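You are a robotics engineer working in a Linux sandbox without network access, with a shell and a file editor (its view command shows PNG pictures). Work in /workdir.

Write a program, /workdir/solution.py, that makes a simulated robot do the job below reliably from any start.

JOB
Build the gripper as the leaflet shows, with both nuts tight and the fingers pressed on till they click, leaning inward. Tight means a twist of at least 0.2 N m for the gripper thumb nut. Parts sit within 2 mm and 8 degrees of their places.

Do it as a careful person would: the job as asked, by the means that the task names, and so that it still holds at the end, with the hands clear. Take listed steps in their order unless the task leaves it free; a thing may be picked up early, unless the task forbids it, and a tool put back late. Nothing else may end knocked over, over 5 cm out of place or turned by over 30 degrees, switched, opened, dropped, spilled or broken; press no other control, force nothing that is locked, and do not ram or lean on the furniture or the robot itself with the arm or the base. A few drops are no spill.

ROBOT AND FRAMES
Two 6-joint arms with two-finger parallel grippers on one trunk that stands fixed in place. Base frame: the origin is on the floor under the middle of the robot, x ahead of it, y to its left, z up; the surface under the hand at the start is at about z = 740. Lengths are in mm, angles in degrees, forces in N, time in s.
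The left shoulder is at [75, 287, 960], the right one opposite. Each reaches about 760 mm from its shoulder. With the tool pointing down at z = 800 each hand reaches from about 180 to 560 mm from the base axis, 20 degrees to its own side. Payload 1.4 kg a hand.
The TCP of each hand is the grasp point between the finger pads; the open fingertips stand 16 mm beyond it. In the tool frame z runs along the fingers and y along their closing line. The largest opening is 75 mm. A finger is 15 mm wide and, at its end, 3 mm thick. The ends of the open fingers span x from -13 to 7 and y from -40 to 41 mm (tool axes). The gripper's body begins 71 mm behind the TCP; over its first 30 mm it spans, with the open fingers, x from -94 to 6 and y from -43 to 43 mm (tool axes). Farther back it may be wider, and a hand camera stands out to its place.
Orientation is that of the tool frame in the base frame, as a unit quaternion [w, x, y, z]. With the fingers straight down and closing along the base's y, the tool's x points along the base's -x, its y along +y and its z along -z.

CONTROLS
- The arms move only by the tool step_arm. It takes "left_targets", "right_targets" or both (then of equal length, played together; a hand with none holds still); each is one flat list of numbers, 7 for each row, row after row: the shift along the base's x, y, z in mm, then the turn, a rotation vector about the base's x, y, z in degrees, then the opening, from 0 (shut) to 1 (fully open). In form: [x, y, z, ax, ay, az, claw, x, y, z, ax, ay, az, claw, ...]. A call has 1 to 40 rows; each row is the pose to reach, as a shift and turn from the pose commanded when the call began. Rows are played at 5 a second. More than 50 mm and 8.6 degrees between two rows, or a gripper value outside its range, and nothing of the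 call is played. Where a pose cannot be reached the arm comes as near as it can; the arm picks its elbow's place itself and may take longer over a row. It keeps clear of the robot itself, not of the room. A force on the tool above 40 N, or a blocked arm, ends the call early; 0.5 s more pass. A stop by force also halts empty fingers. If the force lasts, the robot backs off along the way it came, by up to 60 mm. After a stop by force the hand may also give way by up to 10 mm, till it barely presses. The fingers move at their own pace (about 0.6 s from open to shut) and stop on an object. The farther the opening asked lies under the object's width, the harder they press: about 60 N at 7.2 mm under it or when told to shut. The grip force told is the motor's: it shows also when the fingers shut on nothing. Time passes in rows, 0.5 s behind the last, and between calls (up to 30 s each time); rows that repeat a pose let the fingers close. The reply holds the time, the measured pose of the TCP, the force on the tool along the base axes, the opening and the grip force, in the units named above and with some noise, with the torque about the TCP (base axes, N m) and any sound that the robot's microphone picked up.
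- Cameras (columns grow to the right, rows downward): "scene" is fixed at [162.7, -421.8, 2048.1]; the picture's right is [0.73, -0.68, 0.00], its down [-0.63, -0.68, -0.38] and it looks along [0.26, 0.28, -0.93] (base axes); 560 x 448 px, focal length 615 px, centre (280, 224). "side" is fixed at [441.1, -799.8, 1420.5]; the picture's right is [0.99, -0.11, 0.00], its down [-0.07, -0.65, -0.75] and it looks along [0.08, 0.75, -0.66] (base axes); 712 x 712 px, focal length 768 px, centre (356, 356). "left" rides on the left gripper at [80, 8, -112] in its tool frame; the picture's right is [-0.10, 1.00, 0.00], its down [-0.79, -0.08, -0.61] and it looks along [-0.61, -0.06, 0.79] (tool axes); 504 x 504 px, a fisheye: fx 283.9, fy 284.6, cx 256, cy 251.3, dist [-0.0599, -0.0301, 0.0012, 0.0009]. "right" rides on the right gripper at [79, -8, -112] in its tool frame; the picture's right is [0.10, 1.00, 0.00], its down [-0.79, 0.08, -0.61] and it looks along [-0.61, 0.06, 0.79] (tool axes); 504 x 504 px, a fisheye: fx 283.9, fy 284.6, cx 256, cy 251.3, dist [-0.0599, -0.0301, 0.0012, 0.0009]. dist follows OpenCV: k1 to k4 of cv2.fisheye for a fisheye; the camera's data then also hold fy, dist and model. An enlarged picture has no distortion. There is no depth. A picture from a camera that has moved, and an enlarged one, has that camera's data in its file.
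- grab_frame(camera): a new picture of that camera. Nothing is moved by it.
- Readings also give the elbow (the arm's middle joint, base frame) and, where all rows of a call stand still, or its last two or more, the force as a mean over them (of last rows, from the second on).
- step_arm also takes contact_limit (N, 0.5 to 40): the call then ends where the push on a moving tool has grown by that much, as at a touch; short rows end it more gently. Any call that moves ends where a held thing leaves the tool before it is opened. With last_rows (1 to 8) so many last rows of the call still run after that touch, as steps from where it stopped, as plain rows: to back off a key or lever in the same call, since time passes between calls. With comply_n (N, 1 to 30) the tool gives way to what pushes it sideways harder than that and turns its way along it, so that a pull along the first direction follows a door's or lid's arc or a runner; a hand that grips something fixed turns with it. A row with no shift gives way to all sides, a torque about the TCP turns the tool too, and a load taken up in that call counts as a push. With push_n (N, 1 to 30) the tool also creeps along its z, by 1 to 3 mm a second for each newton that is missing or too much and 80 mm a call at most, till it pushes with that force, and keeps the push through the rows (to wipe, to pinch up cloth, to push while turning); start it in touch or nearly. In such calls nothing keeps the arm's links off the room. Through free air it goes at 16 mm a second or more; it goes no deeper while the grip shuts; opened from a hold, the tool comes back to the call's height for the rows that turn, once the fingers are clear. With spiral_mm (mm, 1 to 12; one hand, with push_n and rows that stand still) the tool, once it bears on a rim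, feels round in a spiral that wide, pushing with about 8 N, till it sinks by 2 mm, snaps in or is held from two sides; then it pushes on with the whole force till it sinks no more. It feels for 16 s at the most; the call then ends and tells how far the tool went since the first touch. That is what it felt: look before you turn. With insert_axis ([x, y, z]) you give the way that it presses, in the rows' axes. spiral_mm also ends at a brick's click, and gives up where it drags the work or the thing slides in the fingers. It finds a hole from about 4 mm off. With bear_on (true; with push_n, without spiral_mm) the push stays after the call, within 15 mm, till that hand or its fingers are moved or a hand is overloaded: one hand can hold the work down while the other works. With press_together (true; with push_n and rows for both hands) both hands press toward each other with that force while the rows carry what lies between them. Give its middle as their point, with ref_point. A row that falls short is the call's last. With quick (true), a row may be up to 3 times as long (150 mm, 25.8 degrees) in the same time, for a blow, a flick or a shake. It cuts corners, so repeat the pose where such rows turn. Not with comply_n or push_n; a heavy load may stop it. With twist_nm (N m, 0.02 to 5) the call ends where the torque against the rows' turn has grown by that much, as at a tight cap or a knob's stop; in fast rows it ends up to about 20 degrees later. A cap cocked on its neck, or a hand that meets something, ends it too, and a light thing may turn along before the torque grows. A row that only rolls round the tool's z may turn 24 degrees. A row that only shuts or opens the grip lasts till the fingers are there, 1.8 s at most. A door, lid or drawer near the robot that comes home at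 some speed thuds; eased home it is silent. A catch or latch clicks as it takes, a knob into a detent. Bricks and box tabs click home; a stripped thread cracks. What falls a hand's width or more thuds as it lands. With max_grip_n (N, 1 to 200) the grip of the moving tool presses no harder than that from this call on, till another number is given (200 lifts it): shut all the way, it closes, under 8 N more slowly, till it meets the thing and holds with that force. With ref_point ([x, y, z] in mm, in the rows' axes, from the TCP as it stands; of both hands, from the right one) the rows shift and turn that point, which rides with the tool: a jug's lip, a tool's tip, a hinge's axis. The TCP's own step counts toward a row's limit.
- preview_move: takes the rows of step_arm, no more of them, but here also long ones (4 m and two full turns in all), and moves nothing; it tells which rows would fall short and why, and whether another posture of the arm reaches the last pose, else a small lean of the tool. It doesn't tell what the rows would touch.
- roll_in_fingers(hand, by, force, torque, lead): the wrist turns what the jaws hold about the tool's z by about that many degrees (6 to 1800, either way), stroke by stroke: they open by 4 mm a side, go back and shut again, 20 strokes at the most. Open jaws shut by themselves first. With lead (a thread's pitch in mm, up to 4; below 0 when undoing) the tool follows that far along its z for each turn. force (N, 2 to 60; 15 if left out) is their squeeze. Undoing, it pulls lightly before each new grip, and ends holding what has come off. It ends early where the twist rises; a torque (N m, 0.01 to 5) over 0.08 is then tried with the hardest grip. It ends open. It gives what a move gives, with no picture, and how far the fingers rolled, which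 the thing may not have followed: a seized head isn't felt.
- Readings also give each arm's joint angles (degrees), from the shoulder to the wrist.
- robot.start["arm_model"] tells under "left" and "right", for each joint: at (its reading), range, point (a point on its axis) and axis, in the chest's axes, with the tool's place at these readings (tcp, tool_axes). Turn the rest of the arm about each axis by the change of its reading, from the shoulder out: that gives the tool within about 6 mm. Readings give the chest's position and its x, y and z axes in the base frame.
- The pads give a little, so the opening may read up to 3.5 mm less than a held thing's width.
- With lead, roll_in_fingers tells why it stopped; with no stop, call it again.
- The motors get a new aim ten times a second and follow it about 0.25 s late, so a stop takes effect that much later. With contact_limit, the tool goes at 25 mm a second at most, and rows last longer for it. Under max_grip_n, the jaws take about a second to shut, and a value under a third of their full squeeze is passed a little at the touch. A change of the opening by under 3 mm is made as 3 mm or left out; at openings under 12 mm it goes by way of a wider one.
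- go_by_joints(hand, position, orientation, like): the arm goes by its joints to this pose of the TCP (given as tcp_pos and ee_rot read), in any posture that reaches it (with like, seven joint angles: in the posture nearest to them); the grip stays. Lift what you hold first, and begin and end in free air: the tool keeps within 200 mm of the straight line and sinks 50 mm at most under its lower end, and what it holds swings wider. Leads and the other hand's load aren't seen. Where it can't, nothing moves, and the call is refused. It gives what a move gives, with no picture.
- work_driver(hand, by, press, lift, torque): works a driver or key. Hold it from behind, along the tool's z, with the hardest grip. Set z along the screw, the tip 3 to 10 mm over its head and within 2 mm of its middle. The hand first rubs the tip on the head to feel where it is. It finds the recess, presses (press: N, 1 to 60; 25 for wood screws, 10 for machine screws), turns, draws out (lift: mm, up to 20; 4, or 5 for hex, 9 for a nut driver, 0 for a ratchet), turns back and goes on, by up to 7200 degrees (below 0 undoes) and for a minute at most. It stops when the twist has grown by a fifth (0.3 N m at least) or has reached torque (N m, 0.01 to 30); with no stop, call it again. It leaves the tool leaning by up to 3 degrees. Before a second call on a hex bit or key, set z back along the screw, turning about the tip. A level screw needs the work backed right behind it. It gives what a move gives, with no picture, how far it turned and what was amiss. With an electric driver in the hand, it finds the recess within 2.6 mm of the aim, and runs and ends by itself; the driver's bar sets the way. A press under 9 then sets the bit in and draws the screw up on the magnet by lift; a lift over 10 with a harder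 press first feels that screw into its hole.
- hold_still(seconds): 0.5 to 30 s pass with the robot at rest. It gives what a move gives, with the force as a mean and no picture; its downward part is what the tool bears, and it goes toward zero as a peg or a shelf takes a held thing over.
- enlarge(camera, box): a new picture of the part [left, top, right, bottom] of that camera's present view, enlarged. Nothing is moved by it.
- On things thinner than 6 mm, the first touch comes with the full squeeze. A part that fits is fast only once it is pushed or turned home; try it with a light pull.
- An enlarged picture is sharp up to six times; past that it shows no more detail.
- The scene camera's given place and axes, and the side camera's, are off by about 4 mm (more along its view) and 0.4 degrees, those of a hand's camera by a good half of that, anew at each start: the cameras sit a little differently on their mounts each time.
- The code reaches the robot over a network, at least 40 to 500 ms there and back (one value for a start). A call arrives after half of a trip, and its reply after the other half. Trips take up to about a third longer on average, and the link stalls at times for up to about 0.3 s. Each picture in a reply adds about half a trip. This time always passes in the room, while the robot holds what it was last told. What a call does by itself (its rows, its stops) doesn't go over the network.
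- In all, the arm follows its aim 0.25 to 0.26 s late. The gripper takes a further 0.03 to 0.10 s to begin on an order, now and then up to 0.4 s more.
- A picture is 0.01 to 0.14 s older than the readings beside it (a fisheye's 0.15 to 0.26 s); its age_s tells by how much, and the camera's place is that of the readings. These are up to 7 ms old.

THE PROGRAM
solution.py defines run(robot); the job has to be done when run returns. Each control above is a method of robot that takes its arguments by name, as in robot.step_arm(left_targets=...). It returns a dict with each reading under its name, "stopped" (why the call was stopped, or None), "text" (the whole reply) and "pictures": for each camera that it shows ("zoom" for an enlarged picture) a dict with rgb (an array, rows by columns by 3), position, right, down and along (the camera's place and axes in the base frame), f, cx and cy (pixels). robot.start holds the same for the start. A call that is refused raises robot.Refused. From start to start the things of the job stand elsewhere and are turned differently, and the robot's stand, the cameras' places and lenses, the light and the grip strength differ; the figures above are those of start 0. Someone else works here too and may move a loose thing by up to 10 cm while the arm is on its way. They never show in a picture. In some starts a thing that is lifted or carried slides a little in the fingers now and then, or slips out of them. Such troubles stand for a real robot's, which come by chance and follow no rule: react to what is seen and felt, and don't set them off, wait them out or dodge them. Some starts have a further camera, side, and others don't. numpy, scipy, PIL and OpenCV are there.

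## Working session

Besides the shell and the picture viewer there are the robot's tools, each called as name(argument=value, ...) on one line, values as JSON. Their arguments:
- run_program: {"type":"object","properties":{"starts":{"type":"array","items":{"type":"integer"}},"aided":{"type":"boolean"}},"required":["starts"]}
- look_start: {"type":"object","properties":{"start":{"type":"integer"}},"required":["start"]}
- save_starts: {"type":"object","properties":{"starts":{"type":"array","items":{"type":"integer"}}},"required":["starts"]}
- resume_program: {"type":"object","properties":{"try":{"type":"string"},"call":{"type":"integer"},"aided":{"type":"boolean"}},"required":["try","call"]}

Start 0 reads:
time_s: 0.0
left_tcp_pos: [254.3, 98.6, 1016.7]
left_ee_rot: [0.0, 0.002, 1.0, -0.005]
left_wrist_force: [0.1, 0.3, 0.3]
left_wrist_torque: [-0.04, -0.01, 0.01]
left_width: 75.0
left_gripper_force: 0.1
left_joint angles: [40.0, 9.0, 0.0, 86.5, 84.1, 89.5, 39.8]
left_elbow: [107.0, 261.1, 1220.8]
right_tcp_pos: [298.1, -149.1, 1008.4]
right_ee_rot: [0.002, -0.002, 1.0, 0.006]
right_wrist_force: [0.0, -0.1, -0.9]
right_wrist_torque: [0.02, -0.02, -0.02]
right_width: 75.0
right_gripper_force: 0.1
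right_joint angles: [27.8, 10.3, 0.0, 86.7, 82.5, 89.4, 27.7]
right_elbow: [120.1, -268.2, 1220.2]
chest position: [0.1, -0.1, 959.9]
chest axes: [[1.0, 0.0004, 0.0], [-0.0004, 1.0, 0.0], [0.0, 0.0, 1.0]]
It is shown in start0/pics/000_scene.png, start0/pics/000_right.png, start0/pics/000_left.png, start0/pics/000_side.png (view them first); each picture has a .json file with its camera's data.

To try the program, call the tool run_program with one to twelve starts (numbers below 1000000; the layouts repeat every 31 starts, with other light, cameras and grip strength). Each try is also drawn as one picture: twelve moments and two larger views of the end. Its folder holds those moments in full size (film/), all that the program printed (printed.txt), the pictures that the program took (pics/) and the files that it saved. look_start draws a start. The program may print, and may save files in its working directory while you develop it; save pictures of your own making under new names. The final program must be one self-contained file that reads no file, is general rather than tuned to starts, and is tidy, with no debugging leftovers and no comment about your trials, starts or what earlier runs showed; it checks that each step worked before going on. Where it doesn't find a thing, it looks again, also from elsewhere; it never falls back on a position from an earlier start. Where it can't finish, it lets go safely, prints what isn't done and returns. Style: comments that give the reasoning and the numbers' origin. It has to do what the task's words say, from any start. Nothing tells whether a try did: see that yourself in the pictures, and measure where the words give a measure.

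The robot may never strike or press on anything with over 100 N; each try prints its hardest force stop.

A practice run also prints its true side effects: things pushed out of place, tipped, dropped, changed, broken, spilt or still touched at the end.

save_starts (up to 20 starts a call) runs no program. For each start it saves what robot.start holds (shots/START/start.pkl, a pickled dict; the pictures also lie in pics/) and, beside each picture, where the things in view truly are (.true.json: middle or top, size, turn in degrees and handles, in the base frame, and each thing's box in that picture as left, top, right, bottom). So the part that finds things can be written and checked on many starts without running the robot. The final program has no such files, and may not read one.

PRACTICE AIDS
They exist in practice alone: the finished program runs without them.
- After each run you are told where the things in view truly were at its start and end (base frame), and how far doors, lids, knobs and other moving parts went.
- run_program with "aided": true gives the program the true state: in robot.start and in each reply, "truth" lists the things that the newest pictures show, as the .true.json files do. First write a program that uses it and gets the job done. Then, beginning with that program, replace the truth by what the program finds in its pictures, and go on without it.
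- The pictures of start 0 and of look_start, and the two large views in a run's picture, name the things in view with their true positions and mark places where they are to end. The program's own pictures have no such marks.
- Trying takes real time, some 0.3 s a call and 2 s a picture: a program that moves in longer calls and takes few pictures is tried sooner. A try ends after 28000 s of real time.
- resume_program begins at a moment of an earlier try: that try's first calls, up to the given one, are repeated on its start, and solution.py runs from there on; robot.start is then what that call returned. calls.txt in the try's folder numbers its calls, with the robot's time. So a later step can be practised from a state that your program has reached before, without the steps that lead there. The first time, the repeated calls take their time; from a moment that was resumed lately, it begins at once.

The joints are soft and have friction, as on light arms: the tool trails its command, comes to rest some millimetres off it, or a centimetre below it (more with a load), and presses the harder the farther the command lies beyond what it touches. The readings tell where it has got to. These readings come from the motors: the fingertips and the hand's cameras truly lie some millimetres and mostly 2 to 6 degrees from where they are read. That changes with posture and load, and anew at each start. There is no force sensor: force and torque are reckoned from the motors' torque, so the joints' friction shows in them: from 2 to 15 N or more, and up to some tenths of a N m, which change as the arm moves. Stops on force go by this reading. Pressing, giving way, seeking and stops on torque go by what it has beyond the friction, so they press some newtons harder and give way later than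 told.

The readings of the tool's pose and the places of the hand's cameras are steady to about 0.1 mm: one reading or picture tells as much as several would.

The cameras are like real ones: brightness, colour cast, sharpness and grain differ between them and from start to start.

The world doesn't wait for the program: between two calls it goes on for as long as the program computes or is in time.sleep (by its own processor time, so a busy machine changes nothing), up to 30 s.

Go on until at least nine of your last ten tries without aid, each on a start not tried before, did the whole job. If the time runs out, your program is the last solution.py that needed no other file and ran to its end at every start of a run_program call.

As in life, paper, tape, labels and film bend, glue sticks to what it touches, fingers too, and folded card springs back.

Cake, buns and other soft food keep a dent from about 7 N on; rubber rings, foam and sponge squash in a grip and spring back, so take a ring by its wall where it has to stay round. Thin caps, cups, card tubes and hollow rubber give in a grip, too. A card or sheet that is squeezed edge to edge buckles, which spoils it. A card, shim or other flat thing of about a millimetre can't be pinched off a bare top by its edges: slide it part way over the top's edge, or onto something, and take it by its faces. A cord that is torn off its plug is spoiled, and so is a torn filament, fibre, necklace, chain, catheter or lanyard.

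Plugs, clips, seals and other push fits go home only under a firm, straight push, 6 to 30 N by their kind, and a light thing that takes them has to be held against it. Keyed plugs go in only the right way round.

```bash
cd /workdir; ls -laR . | head -50; nproc; free -g; python3 -c "import cv2, numpy, scipy; print(cv2.__version__, numpy.__version__, scipy.__version__)"; for f in start0/pics/*.json; do echo $f; cat $f; echo; done
```

```text
.:
total 16
drwxr-xr-x  4 agent agent 4096 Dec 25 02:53 .
drwxr-xr-x 22 root  root  4096 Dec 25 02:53 ..
drwxr-xr-x  2 agent agent 4096 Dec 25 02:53 pics
drwxr-xr-x  3 agent agent 4096 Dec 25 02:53 start0

./pics:
total 8
drwxr-xr-x 2 agent agent 4096 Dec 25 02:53 .
drwxr-xr-x 4 agent agent 4096 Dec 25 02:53 ..

./start0:
total 12
drwxr-xr-x 3 agent agent 4096 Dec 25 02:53 .
drwxr-xr-x 4 agent agent 4096 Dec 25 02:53 ..
drwxr-xr-x 2 agent agent 4096 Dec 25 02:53 pics

./start0/pics:
total 1736
drwxr-xr-x 2 agent agent   4096 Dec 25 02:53 .
drwxr-xr-x 3 agent agent   4096 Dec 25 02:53 ..
-rw-r--r-- 1 agent agent    274 Jan  1  1970 000_left.json
-rw-r--r-- 1 agent agent 302550 Jan  1  1970 000_left.png
-rw-r--r-- 1 agent agent    272 Jan  1  1970 000_right.json
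-rw-r--r-- 1 agent agent 313895 Jan  1  1970 000_right.png
-rw-r--r-- 1 agent agent    196 Jan  1  1970 000_scene.json
-rw-r--r-- 1 agent agent 376237 Jan  1  1970 000_scene.png
-rw-r--r-- 1 agent agent    197 Jan  1  1970 000_side.json
-rw-r--r-- 1 agent agent 755581 Jan  1  1970 000_side.png
2
               total        used        free      shared  buff/cache   available
Mem:               3           0           3           0           0           3
Swap:              0           0           0
4.12.0 2.3.5 1.16.1
start0/pics/000_left.json
{"position": [175.1, 107.9, 1127.8], "right": [0.1028, 0.9947, -0.0121], "down": [0.7863, -0.0738, 0.6134], "along": [0.6092, -0.0727, -0.7897], "f": 283.9, "cx": 256.0, "cy": 251.3, "fy": 284.6, "dist": [-0.0599, -0.0301, 0.0012, 0.0009], "model": "fisheye", "age_s": 0.22}
start0/pics/000_right.json
{"position": [219.0, -158.1, 1120.0], "right": [-0.0984, 0.9951, 0.0109], "down": [0.7852, 0.071, 0.6151], "along": [0.6114, 0.069, -0.7883], "f": 283.9, "cx": 256.0, "cy": 251.3, "fy": 284.6, "dist": [-0.0599, -0.0301, 0.0012, 0.0009], "model": "fisheye", "age_s": 0.199}
start0/pics/000_scene.json
{"position": [162.7, -421.8, 2048.1], "right": [0.7294, -0.6841, 0.0], "down": [-0.6333, -0.6753, -0.378], "along": [0.2586, 0.2757, -0.9258], "f": 615.4, "cx": 280.0, "cy": 224.0, "age_s": 0.107}
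start0/pics/000_side.json
{"position": [441.1, -799.8, 1420.5], "right": [0.9937, -0.1119, 0.0], "down": [-0.0736, -0.6541, -0.7528], "along": [0.0842, 0.7481, -0.6582], "f": 767.9, "cx": 356.0, "cy": 356.0, "age_s": 0.101}
```

View /workdir/start0/pics/000_scene.png

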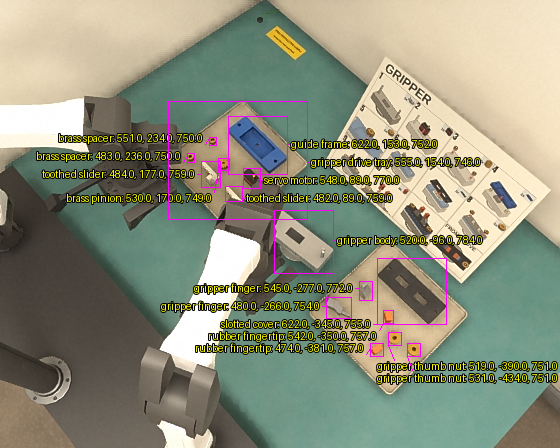

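View /workdir/start0/pics/000_side.png

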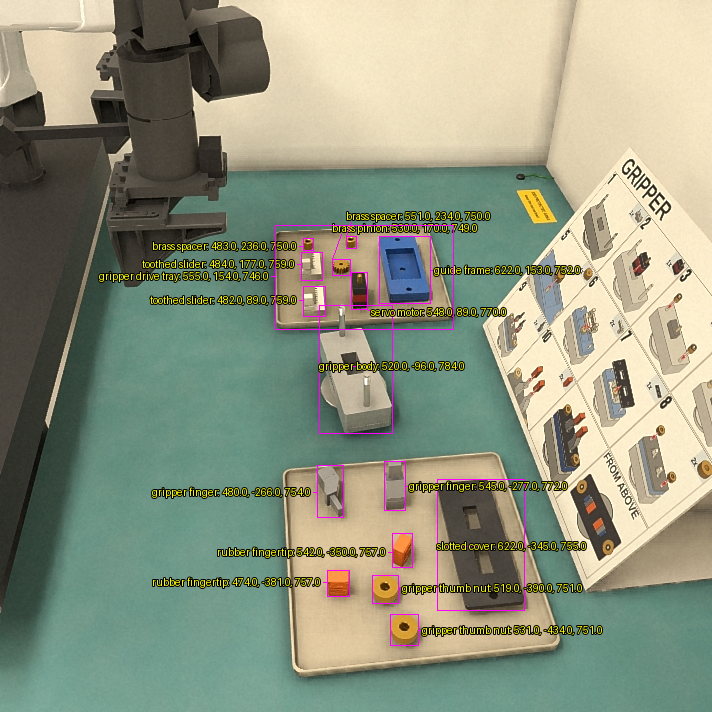

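View /workdir/start0/pics/000_left.png

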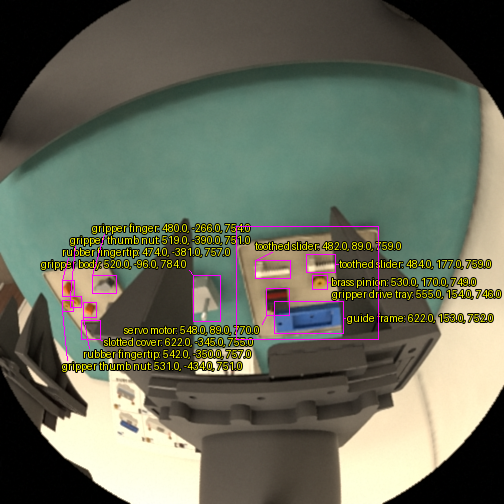

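View /workdir/start0/pics/000_right.png

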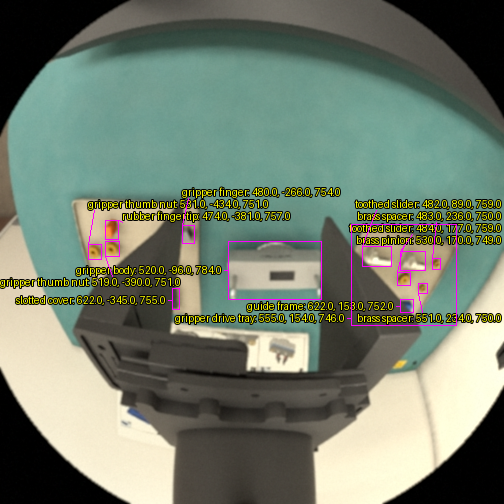

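```bash
cd /workdir; cat > solution.py <<'EOF'
import numpy as np
from PIL import Image
def run(robot):
    print({k:(v if k!='pictures' else list(v)) for k,v in robot.start.items()})
    def z(cam, box, name):
        r = robot.enlarge(camera=cam, box=box)
        p = r['pictures']['zoom']
        print(name, {k:v for k,v in p.items() if k!='rgb'}, p['rgb'].shape, r['text'])
        Image.fromarray(p['rgb']).save(name+'.png')
    z('scene',[335,50,560,290],'leaf')
    z('scene',[350,50,450,150],'leaf1')
    z('scene',[400,90,500,190],'leaf2')
    z('scene',[450,130,550,230],'leaf3')
    z('scene',[330,100,430,200],'leaf4')
    z('scene',[370,150,470,250],'leaf5')
    z('scene',[410,185,510,285],'leaf6')
    z('side',[270,215,460,340],'trayL')
    z('side',[290,300,430,440],'body')
    z('side',[290,440,560,680],'trayR')
EOF
```

```text
(no output)
```

run_program(starts=[0], aided=true)

```text
start 0: the program ran to its end; ended at 4 s after 10 calls; force stops 0; side effects: none; picture: runs/001_start0/film.png
truly, at the start (base frame, mm): gripper body middle [520.0, -96.0, 784.0], turned -83.0 degrees; servo motor middle [548.0, 89.0, 770.0], turned -91.0 degrees; guide frame middle [622.0, 153.0, 752.0], turned -91.0 degrees; brass pinion middle [530.0, 170.0, 749.0], turned 75.0 degrees; slotted cover middle [622.0, -345.0, 755.0], turned -90.0 degrees; brass spacer middle [551.0, 234.0, 750.0], turned -91.0 degrees; toothed slider middle [484.0, 177.0, 759.0], turned -91.0 degrees; rubber fingertip middle [474.0, -381.0, 757.0], turned -96.0 degrees; brass spacer middle [483.0, 236.0, 750.0], turned -91.0 degrees; toothed slider middle [482.0, 89.0, 759.0], turned -91.0 degrees; rubber fingertip middle [542.0, -350.0, 757.0], turned 145.0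 degrees; gripper thumb nut middle [519.0, -390.0, 751.0], turned 5.0 degrees; gripper finger middle [545.0, -277.0, 772.0], turned -90.0 degrees; gripper thumb nut middle [531.0, -434.0, 751.0], turned 12.0 degrees; gripper finger middle [480.0, -266.0, 754.0], turned 22.0 degrees; gripper drive tray middle [555.0, 154.0, 746.0], turned -91.0 degrees
truly, at the end (base frame, mm): gripper body middle [520.0, -96.0, 784.0], turned -83.0 degrees; servo motor middle [548.0, 89.0, 770.0], turned -91.0 degrees; guide frame middle [622.0, 153.0, 752.0], turned -91.0 degrees; brass pinion middle [530.0, 170.0, 749.0], turned 75.0 degrees; slotted cover middle [622.0, -345.0, 755.0], turned -90.0 degrees; brass spacer middle [551.0, 234.0, 750.0], turned -91.0 degrees; toothed slider middle [484.0, 177.0, 759.0], turned -91.0 degrees; rubber fingertip middle [474.0, -381.0, 757.0], turned -96.0 degrees; brass spacer middle [483.0, 236.0, 750.0], turned -91.0 degrees; toothed slider middle [482.0, 89.0, 759.0], turned -91.0 degrees; rubber fingertip middle [542.0, -350.0, 757.0], turned 145.0 degrees; gripper thumb nut middle [519.0, -390.0, 751.0], turned 5.0 degrees; gripper finger middle [545.0, -277.0, 772.0], turned -90.0 degrees; gripper thumb nut middle [531.0, -434.0, 751.0], turned 12.0 degrees; gripper finger middle [480.0, -266.0, 754.0], turned 22.0 degrees; gripper drive tray middle [555.0, 154.0, 746.0], turned -91.0 degrees
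cy': 779.5, 'age_s': 0.102} (448, 560, 3) 4.48 times; it has an f, cx and cy of its own
leaf2 {'position': array([ 162.7, -421.8, 2048.1]), 'right': array([ 0.7294, -0.6841,  0.    ]), 'down': array([-0.6333, -0.6753, -0.378 ]), 'along': array([ 0.2586,  0.2757, -0.9258]), 'f': 2757.1, 'cx': -481.6, 'cy': 600.3, 'age_s': 0.091} (448, 560, 3) 4.48 times; it has an f, cx and cy of its own
leaf3 {'position': array([ 162.7, -421.8, 2048.1]), 'right': array([ 0.7294, -0.6841,  0.    ]), 'down': array([-0.6333, -0.6753, -0.378 ]), 'along': array([ 0.2586,  0.2757, -0.9258]), 'f': 2757.1, 'cx': -694.4, 'cy': 421.1, 'age_s': 0.113} (448, 560, 3) 4.48 times; it has an f, cx and cy of its own
leaf4 {'position': array([ 162.7, -421.8, 2048.1]), 'right': array([ 0.7294, -0.6841,  0.    ]), 'down': array([-0.6333, -0.6753, -0.378 ]), 'along': array([ 0.2586,  0.2757, -0.9258]), 'f': 2757.1, 'cx': -168.0, 'cy': 555.5, 'age_s': 0.101} (448, 560, 3) 4.48 times; it has an f, cx and cy of its own
leaf5 {'position': array([ 162.7, -421.8, 2048.1]), 'right': array([ 0.7294, -0.6841,  0.    ]), 'down': array([-0.6333, -0.6753, -0.378 ]), 'along': array([ 0.2586,  0.2757, -0.9258]), 'f': 2757.1, 'cx': -347.2, 'cy': 331.5, 'age_s': 0.114} (448, 560, 3) 4.48 times; it has an f, cx and cy of its own
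leaf6 {'position': array([ 162.7, -421.8, 2048.1]), 'right': array([ 0.7294, -0.6841,  0.    ]), 'down': array([-0.6333, -0.6753, -0.378 ]), 'along': array([ 0.2586,  0.2757, -0.9258]), 'f': 2757.1, 'cx': -526.4, 'cy': 174.7, 'age_s': 0.092} (448, 560, 3) 4.48 times; it has an f, cx and cy of its own
trayL {'position': array([ 441.1, -799.8, 1420.5]), 'right': array([ 0.9937, -0.1119,  0.    ]), 'down': array([-0.0736, -0.6541, -0.7528]), 'along': array([ 0.0842,  0.7481, -0.6582]), 'f': 2877.7, 'cx': 322.3, 'cy': 650.2, 'age_s': 0.099} (712, 712, 3) 3.75 times; it has an f, cx and cy of its own
body {'position': array([ 441.1, -799.8, 1420.5]), 'right': array([ 0.9937, -0.1119,  0.    ]), 'down': array([-0.0736, -0.6541, -0.7528]), 'along': array([ 0.0842,  0.7481, -0.6582]), 'f': 3905.5, 'cx': 335.7, 'cy': 284.8, 'age_s': 0.12} (712, 712, 3) 5.09 times; it has an f, cx and cy of its own
trayR {'position': array([ 441.1, -799.8, 1420.5]), 'right': array([ 0.9937, -0.1119,  0.    ]), 'down': array([-0.0736, -0.6541, -0.7528]), 'along': array([ 0.0842,  0.7481, -0.6582]), 'f': 2025.1, 'cx': 174.0, 'cy': -182.0, 'age_s': 0.112} (712, 712, 3) 2.64 times; it has an f, cx and cy of its own
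```

save_starts(starts=[0,1,2,3,4,5,6,7,8,9,10,11])

```text
shots/0: start.pkl, pics/000_scene.true.json, pics/000_right.true.json, pics/000_left.true.json, pics/000_side.true.json
shots/1: start.pkl, pics/000_scene.true.json, pics/000_right.true.json, pics/000_left.true.json, pics/000_side.true.json
shots/2: start.pkl, pics/000_scene.true.json, pics/000_right.true.json, pics/000_left.true.json, pics/000_side.true.json
shots/3: start.pkl, pics/000_scene.true.json, pics/000_right.true.json, pics/000_left.true.json, pics/000_side.true.json
shots/4: start.pkl, pics/000_scene.true.json, pics/000_right.true.json, pics/000_left.true.json, pics/000_side.true.json
shots/5: start.pkl, pics/000_scene.true.json, pics/000_right.true.json, pics/000_left.true.json, pics/000_side.true.json
shots/6: start.pkl, pics/000_scene.true.json, pics/000_right.true.json, pics/000_left.true.json, pics/000_side.true.json
shots/7: start.pkl, pics/000_scene.true.json, pics/000_right.true.json, pics/000_left.true.json, pics/000_side.true.json
shots/8: start.pkl, pics/000_scene.true.json, pics/000_right.true.json, pics/000_left.true.json, pics/000_side.true.json
shots/9: start.pkl, pics/000_scene.true.json, pics/000_right.true.json, pics/000_left.true.json, pics/000_side.true.json
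shots/10: start.pkl, pics/000_scene.true.json, pics/000_right.true.json, pics/000_left.true.json, pics/000_side.true.json
shots/11: start.pkl, pics/000_scene.true.json, pics/000_right.true.json, pics/000_left.true.json, pics/000_side.true.json
```

```bash
cd /workdir; ls -R runs shots/0 shots/1| head -80; cat runs/001_start0/printed.txt | head -c 9000; cat runs/001_start0/calls.txt
```

```text
runs:
001_start0

runs/001_start0:
body.png
calls.txt
film
film.png
leaf.png
leaf1.png
leaf2.png
leaf3.png
leaf4.png
leaf5.png
leaf6.png
pics
printed.txt
solution.py
trayL.png
trayR.png

runs/001_start0/film:
00_0s.png
01_0s.png
02_0s.png
03_0s.png
04_0s.png
05_0s.png
06_4s.png
07_4s.png
08_4s.png
09_4s.png
10_4s.png
11_4s.png

runs/001_start0/pics:
000_left.json
000_left.png
000_right.json
000_right.png
000_scene.json
000_scene.png
000_side.json
000_side.png
001_zoom.json
001_zoom.png
002_zoom.json
002_zoom.png
003_zoom.json
003_zoom.png
004_zoom.json
004_zoom.png
005_zoom.json
005_zoom.png
006_zoom.json
006_zoom.png
007_zoom.json
007_zoom.png
008_zoom.json
008_zoom.png
009_zoom.json
009_zoom.png
010_zoom.json
010_zoom.png

shots/0:
pics
start.pkl

shots/0/pics:
000_left.json
000_left.png
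000_left.true.json
000_right.json
000_right.png
000_right.true.json
000_scene.json
000_scene.png
000_scene.true.json
000_side.json
{'stopped': None, 'text': 'time_s: 0.0\nleft_tcp_pos: [254.3, 98.6, 1016.7]\nleft_ee_rot: [0.0, 0.002, 1.0, -0.005]\nleft_wrist_force: [0.1, 0.3, 0.3]\nleft_wrist_torque: [-0.04, -0.01, 0.01]\nleft_width: 75.0\nleft_gripper_force: 0.1\nleft_joint angles: [40.0, 9.0, 0.0, 86.5, 84.1, 89.5, 39.8]\nleft_elbow: [107.0, 261.1, 1220.8]\nright_tcp_pos: [298.1, -149.1, 1008.4]\nright_ee_rot: [0.002, -0.002, 1.0, 0.006]\nright_wrist_force: [0.0, -0.1, -0.9]\nright_wrist_torque: [0.02, -0.02, -0.02]\nright_width: 75.0\nright_gripper_force: 0.1\nright_joint angles: [27.8, 10.3, 0.0, 86.7, 82.5, 89.4, 27.7]\nright_elbow: [120.1, -268.2, 1220.2]\nchest position: [0.1, -0.1, 959.9]\nchest axes: [[1.0, 0.0004, 0.0], [-0.0004, 1.0, 0.0], [0.0, 0.0, 1.0]]', 'time_s': 0.0, 'left_tcp_pos': [254.3, 98.6, 1016.7], 'left_ee_rot': [0.0, 0.002, 1.0, -0.005], 'left_wrist_force': [0.1, 0.3, 0.3], 'left_wrist_torque': [-0.04, -0.01, 0.01], 'left_width': 75.0, 'left_gripper_force': 0.1, 'left_joint angles': [40.0, 9.0, 0.0, 86.5, 84.1, 89.5, 39.8], 'left_elbow': [107.0, 261.1, 1220.8], 'right_tcp_pos': [298.1, -149.1, 1008.4], 'right_ee_rot': [0.002, -0.002, 1.0, 0.006], 'right_wrist_force': [0.0, -0.1, -0.9], 'right_wrist_torque': [0.02, -0.02, -0.02], 'right_width': 75.0, 'right_gripper_force': 0.1, 'right_joint angles': [27.8, 10.3, 0.0, 86.7, 82.5, 89.4, 27.7], 'right_elbow': [120.1, -268.2, 1220.2], 'chest position': [0.1, -0.1, 959.9], 'chest axes': [[1.0, 0.0004, 0.0], [-0.0004, 1.0, 0.0], [0.0, 0.0, 1.0]], 'truth': [{'name': 'gripper body', 'centre': [520.0, -96.0, 784.0], 'size': [152.0, 84.0, 88.0], 'yaw': -83.0, 'tilt': 0, 'foot_top_z': [740.0, 828.0]}, {'name':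 'servo motor', 'centre': [548.0, 89.0, 770.0], 'size': [40.0, 20.0, 52.0], 'yaw': -91.0, 'tilt': 0, 'foot_top_z': [744.0, 796.0]}, {'name': 'guide frame', 'centre': [622.0, 153.0, 752.0], 'size': [152.0, 58.0, 17.0], 'yaw': -91.0, 'tilt': 0, 'foot_top_z': [744.0, 761.0]}, {'name': 'brass pinion', 'centre': [530.0, 170.0, 749.0], 'size': [27.0, 27.0, 10.0], 'yaw': 75.0, 'tilt': 0, 'foot_top_z': [744.0, 754.0]}, {'name': 'slotted cover', 'centre': [622.0, -345.0, 755.0], 'size': [152.0, 58.0, 6.0], 'yaw': -90.0, 'tilt': 0, 'foot_top_z': [752.0, 758.0]}, {'name': 'brass spacer', 'centre': [551.0, 234.0, 750.0], 'size': [16.0, 16.0, 12.0], 'yaw': -91.0, 'tilt': 0, 'foot_top_z': [744.0, 756.0]}, {'name': 'toothed slider', 'centre': [484.0, 177.0, 759.0], 'size': [58.0, 30.0, 31.0], 'yaw': -91.0, 'tilt': 0, 'foot_top_z': [744.0, 775.0]}, {'name': 'rubber fingertip', 'centre': [474.0, -381.0, 757.0], 'size': [13.0, 21.0, 26.0], 'yaw': -96.0, 'tilt': 0, 'foot_top_z': [744.0, 770.0]}, {'name': 'brass spacer', 'centre': [483.0, 236.0, 750.0], 'size': [16.0, 16.0, 12.0], 'yaw': -91.0, 'tilt': 0, 'foot_top_z': [744.0, 756.0]}, {'name': 'toothed slider', 'centre': [482.0, 89.0, 759.0], 'size': [58.0, 30.0, 31.0], 'yaw': -91.0, 'tilt': 0, 'foot_top_z': [744.0, 775.0]}, {'name': 'rubber fingertip', 'centre': [542.0, -350.0, 757.0], 'size': [13.0, 21.0, 26.0], 'yaw': 145.0, 'tilt': 0, 'foot_top_z': [744.0, 770.0]}, {'name': 'gripper thumb nut', 'centre': [519.0, -390.0, 751.0], 'size': [26.0, 26.0, 14.0], 'yaw': 5.0, 'tilt': 0, 'foot_top_z': [744.0, 758.0]}, {'name': 'gripper finger', 'centre': [545.0, -277.0, 772.0], 'size': [23.0, 20.0, 57.0], 'yaw': -90.0, 'tilt': 0, 'foot_top_z': [744.0, 801.0]}, {'name': 'gripper thumb nut', 'centre': [531.0, -434.0, 751.0], 'size': [26.0, 26.0, 14.0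], 'yaw': 12.0, 'tilt': 0, 'foot_top_z': [744.0, 758.0]}, {'name': 'gripper finger', 'centre': [480.0, -266.0, 754.0], 'size': [23.0, 20.0, 57.0], 'yaw': 22.0, 'tilt': 90, 'foot_top_z': [744.0, 764.0]}, {'name': 'gripper drive tray', 'centre': [555.0, 154.0, 746.0], 'size': [240.0, 250.0, 12.0], 'yaw': -91.0, 'tilt': 0, 'foot_top_z': [740.0, 752.0]}], 'pictures': ['scene', 'right', 'left', 'side'], 'arm_model': {'left': {'at': [39.98, 8.95, 0.0, 86.51, 84.14, 89.54, 39.77], 'range': [[-148.0, 173.0], [-88.0, 118.0], [0.0, 0.0], [2.0, 175.0], [-88.0, 88.0], [2.0, 178.0], [-118.0, 118.0]], 'point': [[60.0, 300.0, -40.9], [75.3, 287.1, 0.0], [75.3, 287.1, 0.0], [106.8, 260.7, 260.8], [298.0, 100.4, 297.2], [328.7, 74.7, 223.4], [298.5, 99.7, 187.9]], 'axis': [[0.0, 0.0, -1.0], [0.6425, 0.7663, 0.0], [0.0, 0.0, 0.0], [0.6425, 0.7663, 0.0], [0.6425, 0.7663, 0.0], [0.7662, -0.6425, 0.0069], [-0.0001, 0.0107, 0.9999]], 'slides': [False, False, False, False, False, False, False], 'tcp': [254.5, 98.4, 56.9], 'tool_axes': [[-1.0, 0.0036, -0.0002], [0.0036, 0.9999, -0.0107], [0.0001, -0.0107, -0.9999]]}, 'right': {'at': [27.83, 10.35, 0.0, 86.71, 82.48, 89.44, 27.68], 'range': [[-148.0, 173.0], [-88.0, 118.0], [0.0, 0.0], [2.0, 175.0], [-88.0, 88.0], [2.0, 178.0], [-118.0, 118.0]], 'point': [[60.0, -300.0, -40.9], [77.7, -290.6, 0.0], [77.7, -290.6, 0.0], [119.6, -268.5, 259.7], [341.2, -151.5, 289.1], [376.6, -132.8, 215.5], [341.8, -150.8, 179.8]], 'axis': [[0.0, 0.0, 1.0], [-0.4669, 0.8843, 0.0], [0.0, 0.0, 0.0], [-0.4669, 0.8843, 0.0], [-0.4669, 0.8843, 0.0], [-0.8843, -0.4669, -0.0081], [0.0026, 0.0124, -0.9999]], 'slides': [False, False, False, False, False, False, False], 'tcp': [298.1, -149.3, 48.7], 'tool_axes': [[-1.0, -0.0027, -0.0027], [-0.0027, 0.9999, 0.0124], [0.0026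, 0.0124, -0.9999]]}}}
leaf {'position': array([ 162.7, -421.8, 2048.1]), 'right': array([ 0.7294, -0.6841,  0.    ]), 'down': array([-0.6333, -0.6753, -0.378 ]), 'along': array([ 0.2586,  0.2757, -0.9258]), 'f': 1148.8, 'cx': 37.3, 'cy': 324.8, 'age_s': 0.113} (448, 560, 3) 1.87 times; it has an f, cx and cy of its own
leaf1 {'position': array([ 162.7, -421.8, 2048.1]), 'right': array([ 0.7294, -0.6841,  0.    ]), 'down': array([-0.6333, -0.6753, -0.378 ]), 'along': array([ 0.2586,  0.2757, -0.9258]), 'f': 2757.1, 'cx': -257.6, 'cy': 779.5, 'age_s': 0.102} (448, 560, 3) 4.48 times; it has an f, cx and cy of its own
leaf2 {'position': array([ 162.7, -421.8, 2048.1]), 'right': array([ 0.7294, -0.6841,  0.    ]), 'down': array([-0.6333, -0.6753, -0.378 ]), 'along': array([ 0.2586,  0.2757, -0.9258]), 'f': 2757.1, 'cx': -481.6, 'cy': 600.3, 'age_s': 0.091} (448, 560, 3) 4.48 times; it has an f, cx and cy of its own
leaf3 {'position': array([ 162.7, -421.8, 2048.1]), 'right': array([ 0.7294, -0.6841,  0.    ]), 'down': array([-0.6333, -0.6753, -0.378 ]), 'along': array([ 0.2586,  0.2757, -0.9258]), 'f': 2757.1, 'cx': -694.4, 'cy': 421.1, 'age_s': 0.113} (448, 560, 3) 4.48 times; it has an f, cx and cy of its own
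leaf4 {'position': array([ 162.7, -421.8, 2048.1]), 'right': array([ 0.7294, -0.6841,  0.    ]), 'down': array([-0.6333, -0.6753, -0.378 ]), 'along': array([ 0.2586,  0.2757, -0.9258]), 'f': 2757.1, 'cx': -168.0, 'cy': 555.5, 'age_s': 0.101} (448, 560, 3) 4.48 times; it has an f, cx and cy of its own
leaf5 {'position': array([ 162.7, -421.8, 2048.1]), 'right': array([ 0.7294, -0.6841,  0.    ]), 'down': array([-0.6333, -0.6753, -0.378 ]), 'along': array([ 0.2586,  0.2757, -0.9258]), 'f': 2757.1, 'cx': -347.2, 'cy': 331.5, 'age_s': 0.114} (448, 560, 3) 4.48 times; it has an f, cx and cy of its own
leaf6 {'position': array([ 162.7, -421.8, 2048.1]), 'right': array([ 0.7294, -0.6841,  0.    ]), 'down': array([-0.6333, -0.6753, -0.378 ]), 'along': array([ 0.2586,  0.2757, -0.9258]), 'f': 2757.1, 'cx': -526.4, 'cy': 174.7, 'age_s': 0.092} (448, 560, 3) 4.48 times; it has an f, cx and cy of its own
trayL {'position': array([ 441.1, -799.8, 1420.5]), 'right': array([ 0.9937, -0.1119,  0.    ]), 'down': array([-0.0736, -0.6541, -0.7528]), 'along': array([ 0.0842,  0.7481, -0.6582]), 'f': 2877.7, 'cx': 322.3, 'cy': 650.2, 'age_s': 0.099} (712, 712, 3) 3.75 times; it has an f, cx and cy of its own
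body {'position': array([ 441.1, -799.8, 1420.5]), 'right': array([ 0.9937, -0.1119,  0.    ]), 'down': array([-0.0736, -0.6541, -0.7528]), 'along': array([ 0.0842,  0.7481, -0.6582]), 'f': 3905.5, 'cx': 335.7, 'cy': 284.8, 'age_s': 0.12} (712, 712, 3) 5.09 times; it has an f, cx and cy of its own
trayR {'position': array([ 441.1, -799.8, 1420.5]), 'right': array([ 0.9937, -0.1119,  0.    ]), 'down': array([-0.0736, -0.6541, -0.7528]), 'along': array([ 0.0842,  0.7481, -0.6582]), 'f': 2025.1, 'cx': 174.0, 'cy': -182.0, 'age_s': 0.112} (712, 712, 3) 2.64 times; it has an f, cx and cy of its own
1 0.1 s enlarge
2 0.5 s enlarge
3 0.9 s enlarge
4 1.3 s enlarge
5 1.7 s enlarge
6 2.1 s enlarge
7 2.5 s enlarge
8 2.8 s enlarge
9 3.4 s enlarge
10 4.0 s enlarge
```

View /workdir/runs/001_start0/leaf.png

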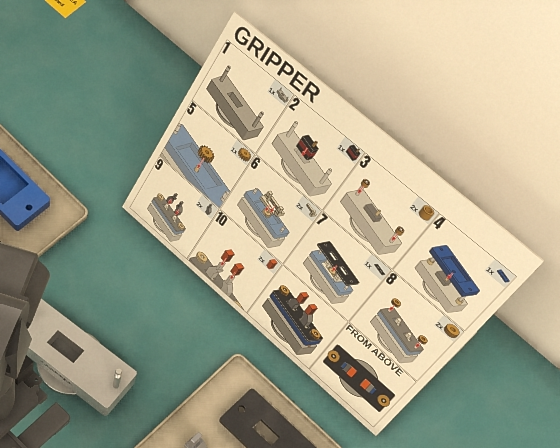

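View /workdir/runs/001_start0/trayL.png

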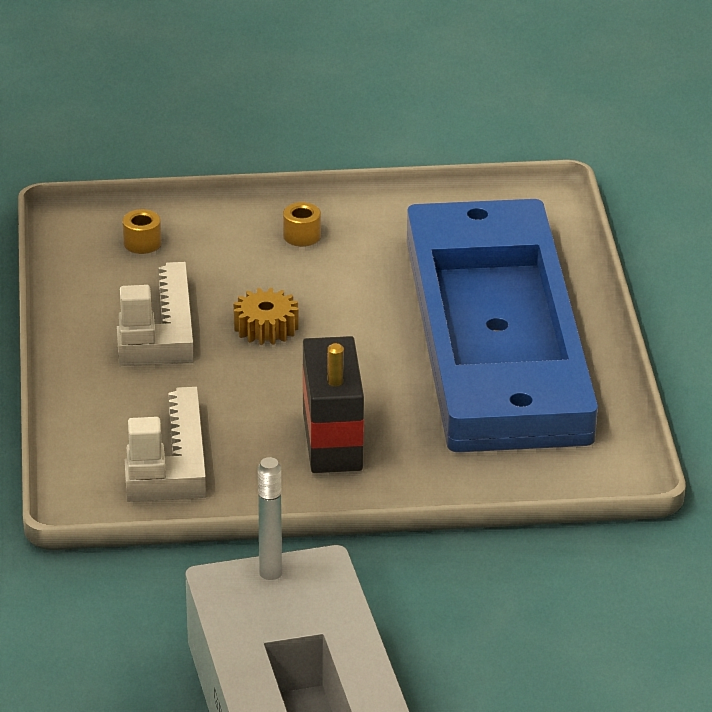

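View /workdir/runs/001_start0/trayR.png

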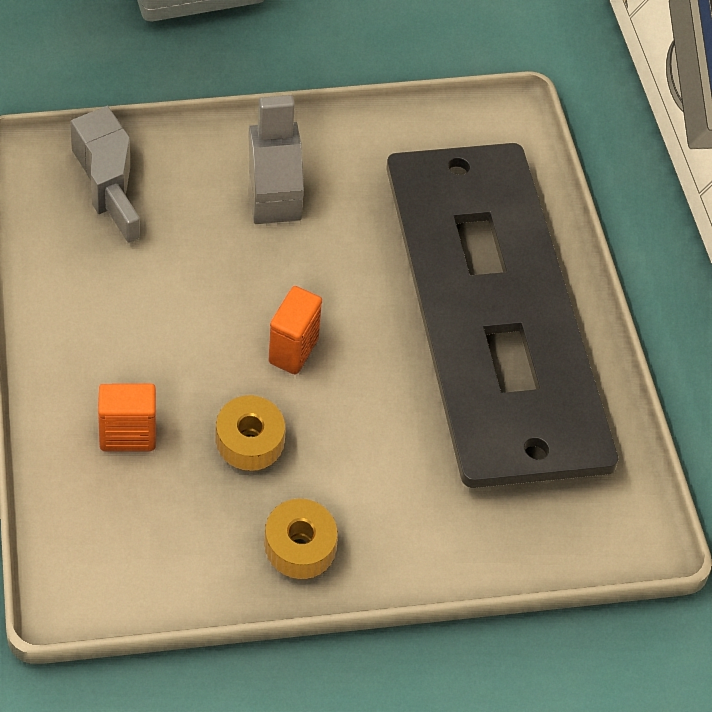

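View /workdir/runs/001_start0/body.png

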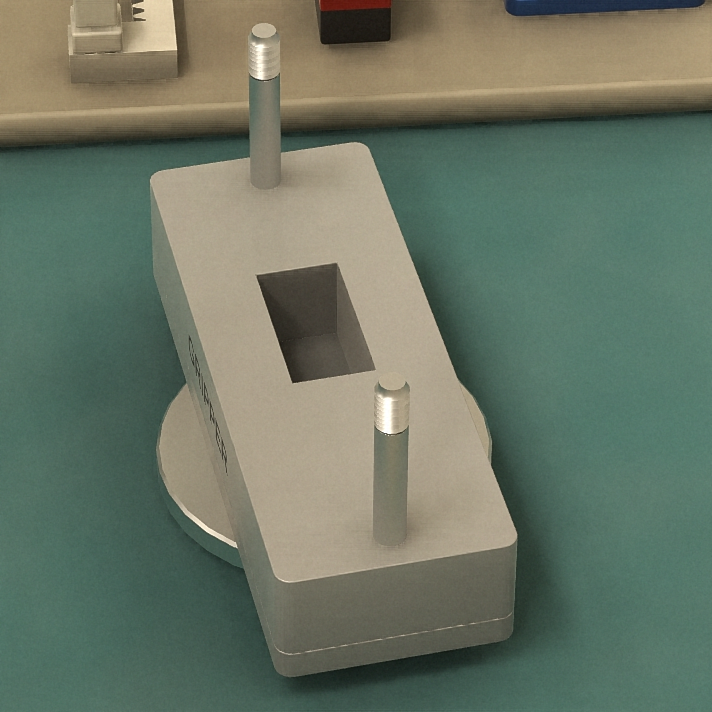

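```bash
cd /workdir; cat > rect_leaf.py <<'EOF'
import cv2, numpy as np, json
# merge the zooms in one rectified picture
d='runs/001_start0/pics/'
base=json.load(open(d+'001_zoom.json'))
def K(j): return np.array([[j['f'],0,j['cx']],[0,j['f'],j['cy']],[0,0,1]])
src=np.float32([[234,12],[544,261],[375,435],[122,207]])
W,H=1800,1300
Hh=cv2.getPerspectiveTransform(src,np.float32([[0,0],[W,0],[W,H],[0,H]]))
out=cv2.warpPerspective(cv2.imread(d+'001_zoom.png'),Hh,(W,H),flags=cv2.INTER_CUBIC)
for i in range(2,8):
    j=json.load(open(d+'%03d_zoom.json'%i)); im=cv2.imread(d+'%03d_zoom.png'%i)
    M=Hh@K(base)@np.linalg.inv(K(j))
    w=cv2.warpPerspective(im,M,(W,H),flags=cv2.INTER_CUBIC); m=cv2.warpPerspective(np.ones(im.shape[:2],np.uint8)*255,M,(W,H))
    m=cv2.erode(m,np.ones((9,9)))>250
    out[m]=w[m]
cv2.imwrite('pics/leaflet.png',out)
EOF
python3 rect_leaf.py
```

```text
(no output)
```

View /workdir/pics/leaflet.png

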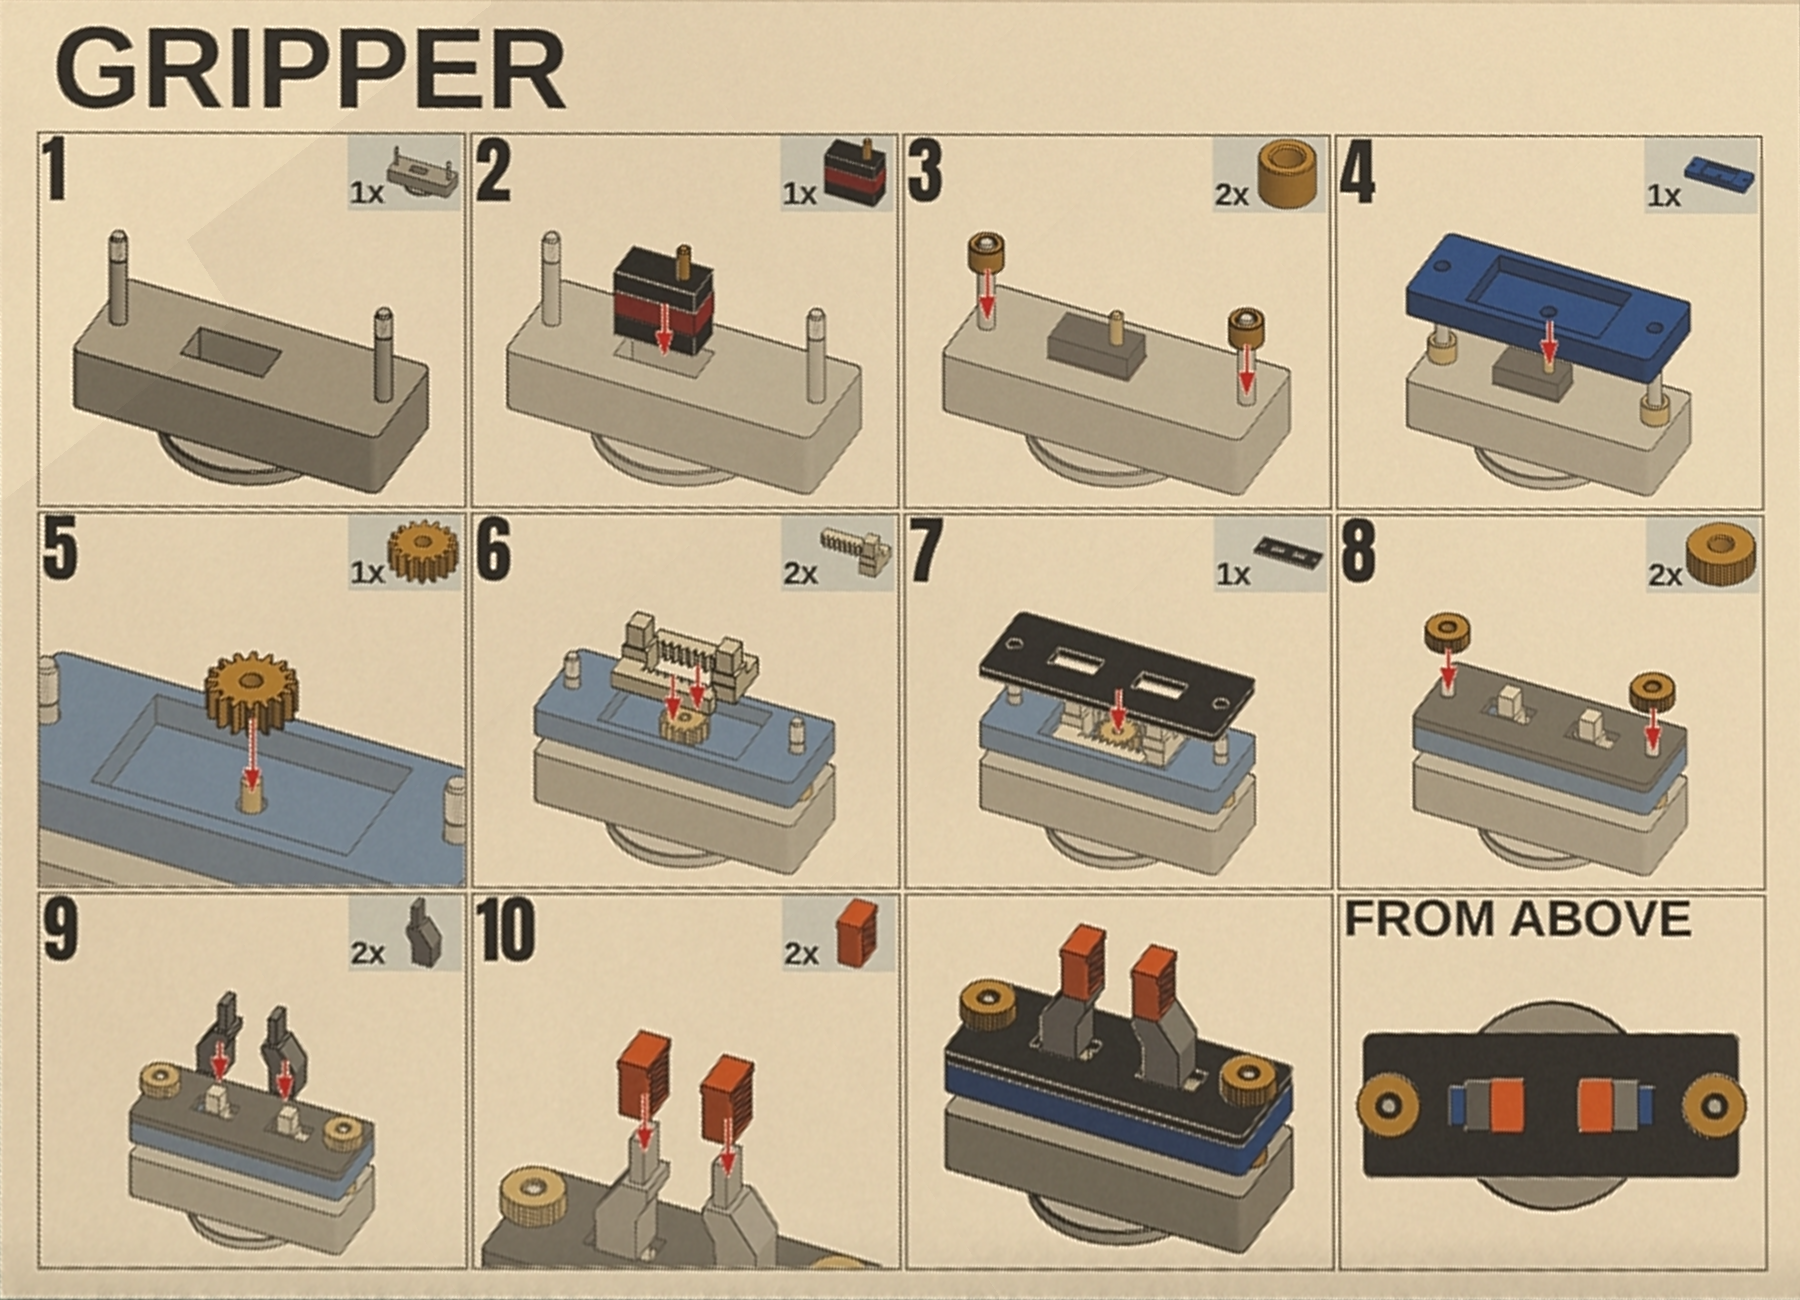

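```bash
cd /workdir; cat > mont.py <<'EOF'
import cv2, numpy as np, sys
def montage(files, cols, out, scale=1.0, labels=None):
    ims=[cv2.imread(f) if isinstance(f,str) else f for f in files]
    h=max(i.shape[0] for i in ims); w=max(i.shape[1] for i in ims)
    rows=(len(ims)+cols-1)//cols
    M=np.zeros((rows*h,cols*w,3),np.uint8)
    for k,i in enumerate(ims):
        r,c=divmod(k,cols); M[r*h:r*h+i.shape[0],c*w:c*w+i.shape[1]]=i
        if labels: cv2.putText(M,str(labels[k]),(c*w+4,r*h+18),0,0.6,(255,0,255),2)
    if scale!=1: M=cv2.resize(M,None,fx=scale,fy=scale,interpolation=cv2.INTER_AREA)
    cv2.imwrite(out,M)
if __name__=='__main__':
    montage(sys.argv[4:],int(sys.argv[1]),sys.argv[3],float(sys.argv[2]),[f.split('/')[-1] for f in sys.argv[4:]])
EOF
python3 -c "
from mont import *
montage(['shots/%d/pics/000_scene.png'%i for i in range(12)],4,'pics/m.png',0.85,list(range(12)))
import pickle, json
for s in range(12):
    d=pickle.load(open('shots/%d/start.pkl'%s,'rb'))
    print(s, list(d['pictures']), d['pictures']['scene']['position'], d['pictures']['scene']['f'], d['pictures']['scene']['rgb'].shape,d['pictures'].get('side',{}).get('position'), d['chest position'], d['left_tcp_pos'], d['right_tcp_pos'])
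print(open('shots/1/pics/000_scene.true.json').read()[:1500])
"
```

```text
0 ['scene', 'right', 'left', 'side'] [ 162.7 -421.8 2048.1] 615.4 (448, 560, 3) [ 441.1 -799.8 1420.5] [0.1, -0.1, 959.9] [254.3, 98.6, 1016.7] [298.1, -149.1, 1008.4]
1 ['scene', 'right', 'left', 'side'] [ 296.3   86.8 1761.7] 615.4 (448, 560, 3) [ 301.9 -727.9 1501.7] [-0.0, -0.1, 960.0] [265.2, 67.8, 996.1] [307.9, -123.0, 975.8]
2 ['scene', 'right', 'left', 'side'] [ 253.6 -239.1 1827.5] 586.7 (448, 560, 3) [ 180.6 -991.6 1724.4] [-0.2, -0.2, 960.1] [256.3, 469.4, 972.9] [268.7, -457.1, 971.8]
3 ['scene', 'right', 'left', 'side'] [ 285.2 -186.  1761.4] 573.5 (448, 560, 3) [ 509.5 -715.2 1525.2] [-0.1, -0.2, 960.1] [313.2, 112.4, 974.1] [305.5, -131.8, 973.5]
4 ['scene', 'right', 'left', 'side'] [ 214.5 -121.  1853.6] 615.4 (448, 560, 3) [-109.6  518.9 2007.6] [0.1, -0.1, 959.9] [238.2, 494.0, 971.7] [284.1, -431.5, 970.8]
5 ['scene', 'right', 'left', 'side'] [ 377.2   43.5 1896.8] 562.2 (448, 560, 3) [-653.4 -869.  1863.4] [0.1, -0.1, 960.0] [233.6, 495.8, 972.3] [287.2, -429.9, 971.4]
6 ['scene', 'right', 'left', 'side'] [ 113.1 -396.3 2050.8] 615.4 (448, 560, 3) [ 331.1 -687.1 1545.1] [0.0, -0.2, 960.0] [257.8, 85.6, 1015.5] [301.5, -139.4, 973.0]
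7 ['scene', 'right', 'left', 'side'] [  33.8  101.  2176.3] 615.4 (448, 560, 3) [  93.7 -413.2 1703.5] [0.1, 0.1, 960.0] [224.0, 502.0, 1003.5] [293.2, -418.1, 970.8]
8 ['scene', 'right', 'left', 'side'] [  46.2  233.6 2167.3] 615.4 (448, 560, 3) [ 617.8 -812.7 1388.7] [0.1, 0.2, 960.0] [234.9, 494.1, 1007.3] [284.9, -428.7, 971.6]
9 ['scene', 'right', 'left', 'side'] [ 257.1  270.5 1845.1] 536.0 (448, 560, 3) [ 384.7 -731.9 2006.4] [-0.0, -0.2, 959.9] [234.3, 495.8, 972.4] [287.1, -430.3, 971.4]
10 ['scene', 'right', 'left', 'side'] [ 466.7  116.  1789.1] 455.3 (448, 560, 3) [ 105.8 -473.1 1594.7] [0.0, 0.0, 959.9] [338.9, 203.3, 972.9] [284.8, -424.0, 968.9]
11 ['scene', 'right', 'left', 'side'] [ 130.9 -262.2 2115.3] 615.4 (448, 560, 3) [ 721.1 -683.7 1388.6] [-0.1, -0.3, 960.0] [234.8, 493.8, 1030.8] [320.9, -90.8, 973.8]
{"time_s": 0.0, "things": [{"name": "gripper body", "centre": [468.0, -120.0, 784.0], "size": [152.0, 84.0, 88.0], "yaw": -74.0, "tilt": 0, "foot_top_z": [740.0, 828.0], "box": [259, 206, 321, 297]}, {"name": "servo motor", "centre": [545.0, 80.0, 770.0], "size": [40.0, 20.0, 52.0], "yaw": -90.0, "tilt": 0, "foot_top_z": [744.0, 796.0], "box": [161, 287, 190, 315]}, {"name": "guide frame", "centre": [618.0, 145.0, 752.0], "size": [152.0, 58.0, 17.0], "yaw": -90.0, "tilt": 0, "foot_top_z": [744.0, 761.0], "box": [70, 254, 165, 340]}, {"name": "brass pinion", "centre": [546.0, 130.0, 749.0], "size": [27.0, 27.0, 10.0], "yaw": -90.0, "tilt": 0, "foot_top_z": [744.0, 754.0], "box": [145, 314, 162, 331]}, {"name": "slotted cover", "centre": [622.0, -345.0, 755.0], "size": [152.0, 58.0, 6.0], "yaw": -90.0, "tilt": 0, "foot_top_z": [752.0, 758.0], "box": [288, 79, 368, 151]}, {"name": "brass spacer", "centre": [545.0, 225.0, 750.0], "size": [16.0, 16.0, 12.0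], "yaw": -90.0, "tilt": 0, "foot_top_z": [744.0, 756.0], "box": [102, 357, 114, 368]}, {"name": "toothed slider", "centre": [479.0, 166.0, 759.0], "size": [58.0, 30.0, 31.0], "yaw": -90.0, "tilt": 0, "foot_top_z": [744.0, 775.0], "box": [142, 349, 182, 378]}, {"name": "rubber fingertip", "centre": [540.0, -240.0, 757.0], "size": [13.0, 21.0, 26.0], "yaw": -174.0, "tilt": 0, "foot_top_z": [744.0, 770.0], "box": [312, 172, 325, 189]}, {"name": "brass spacer", "centre": [477.0, 225.0, 750.0], "size": [16.0, 16.0, 12.0], "yaw": -90.
```

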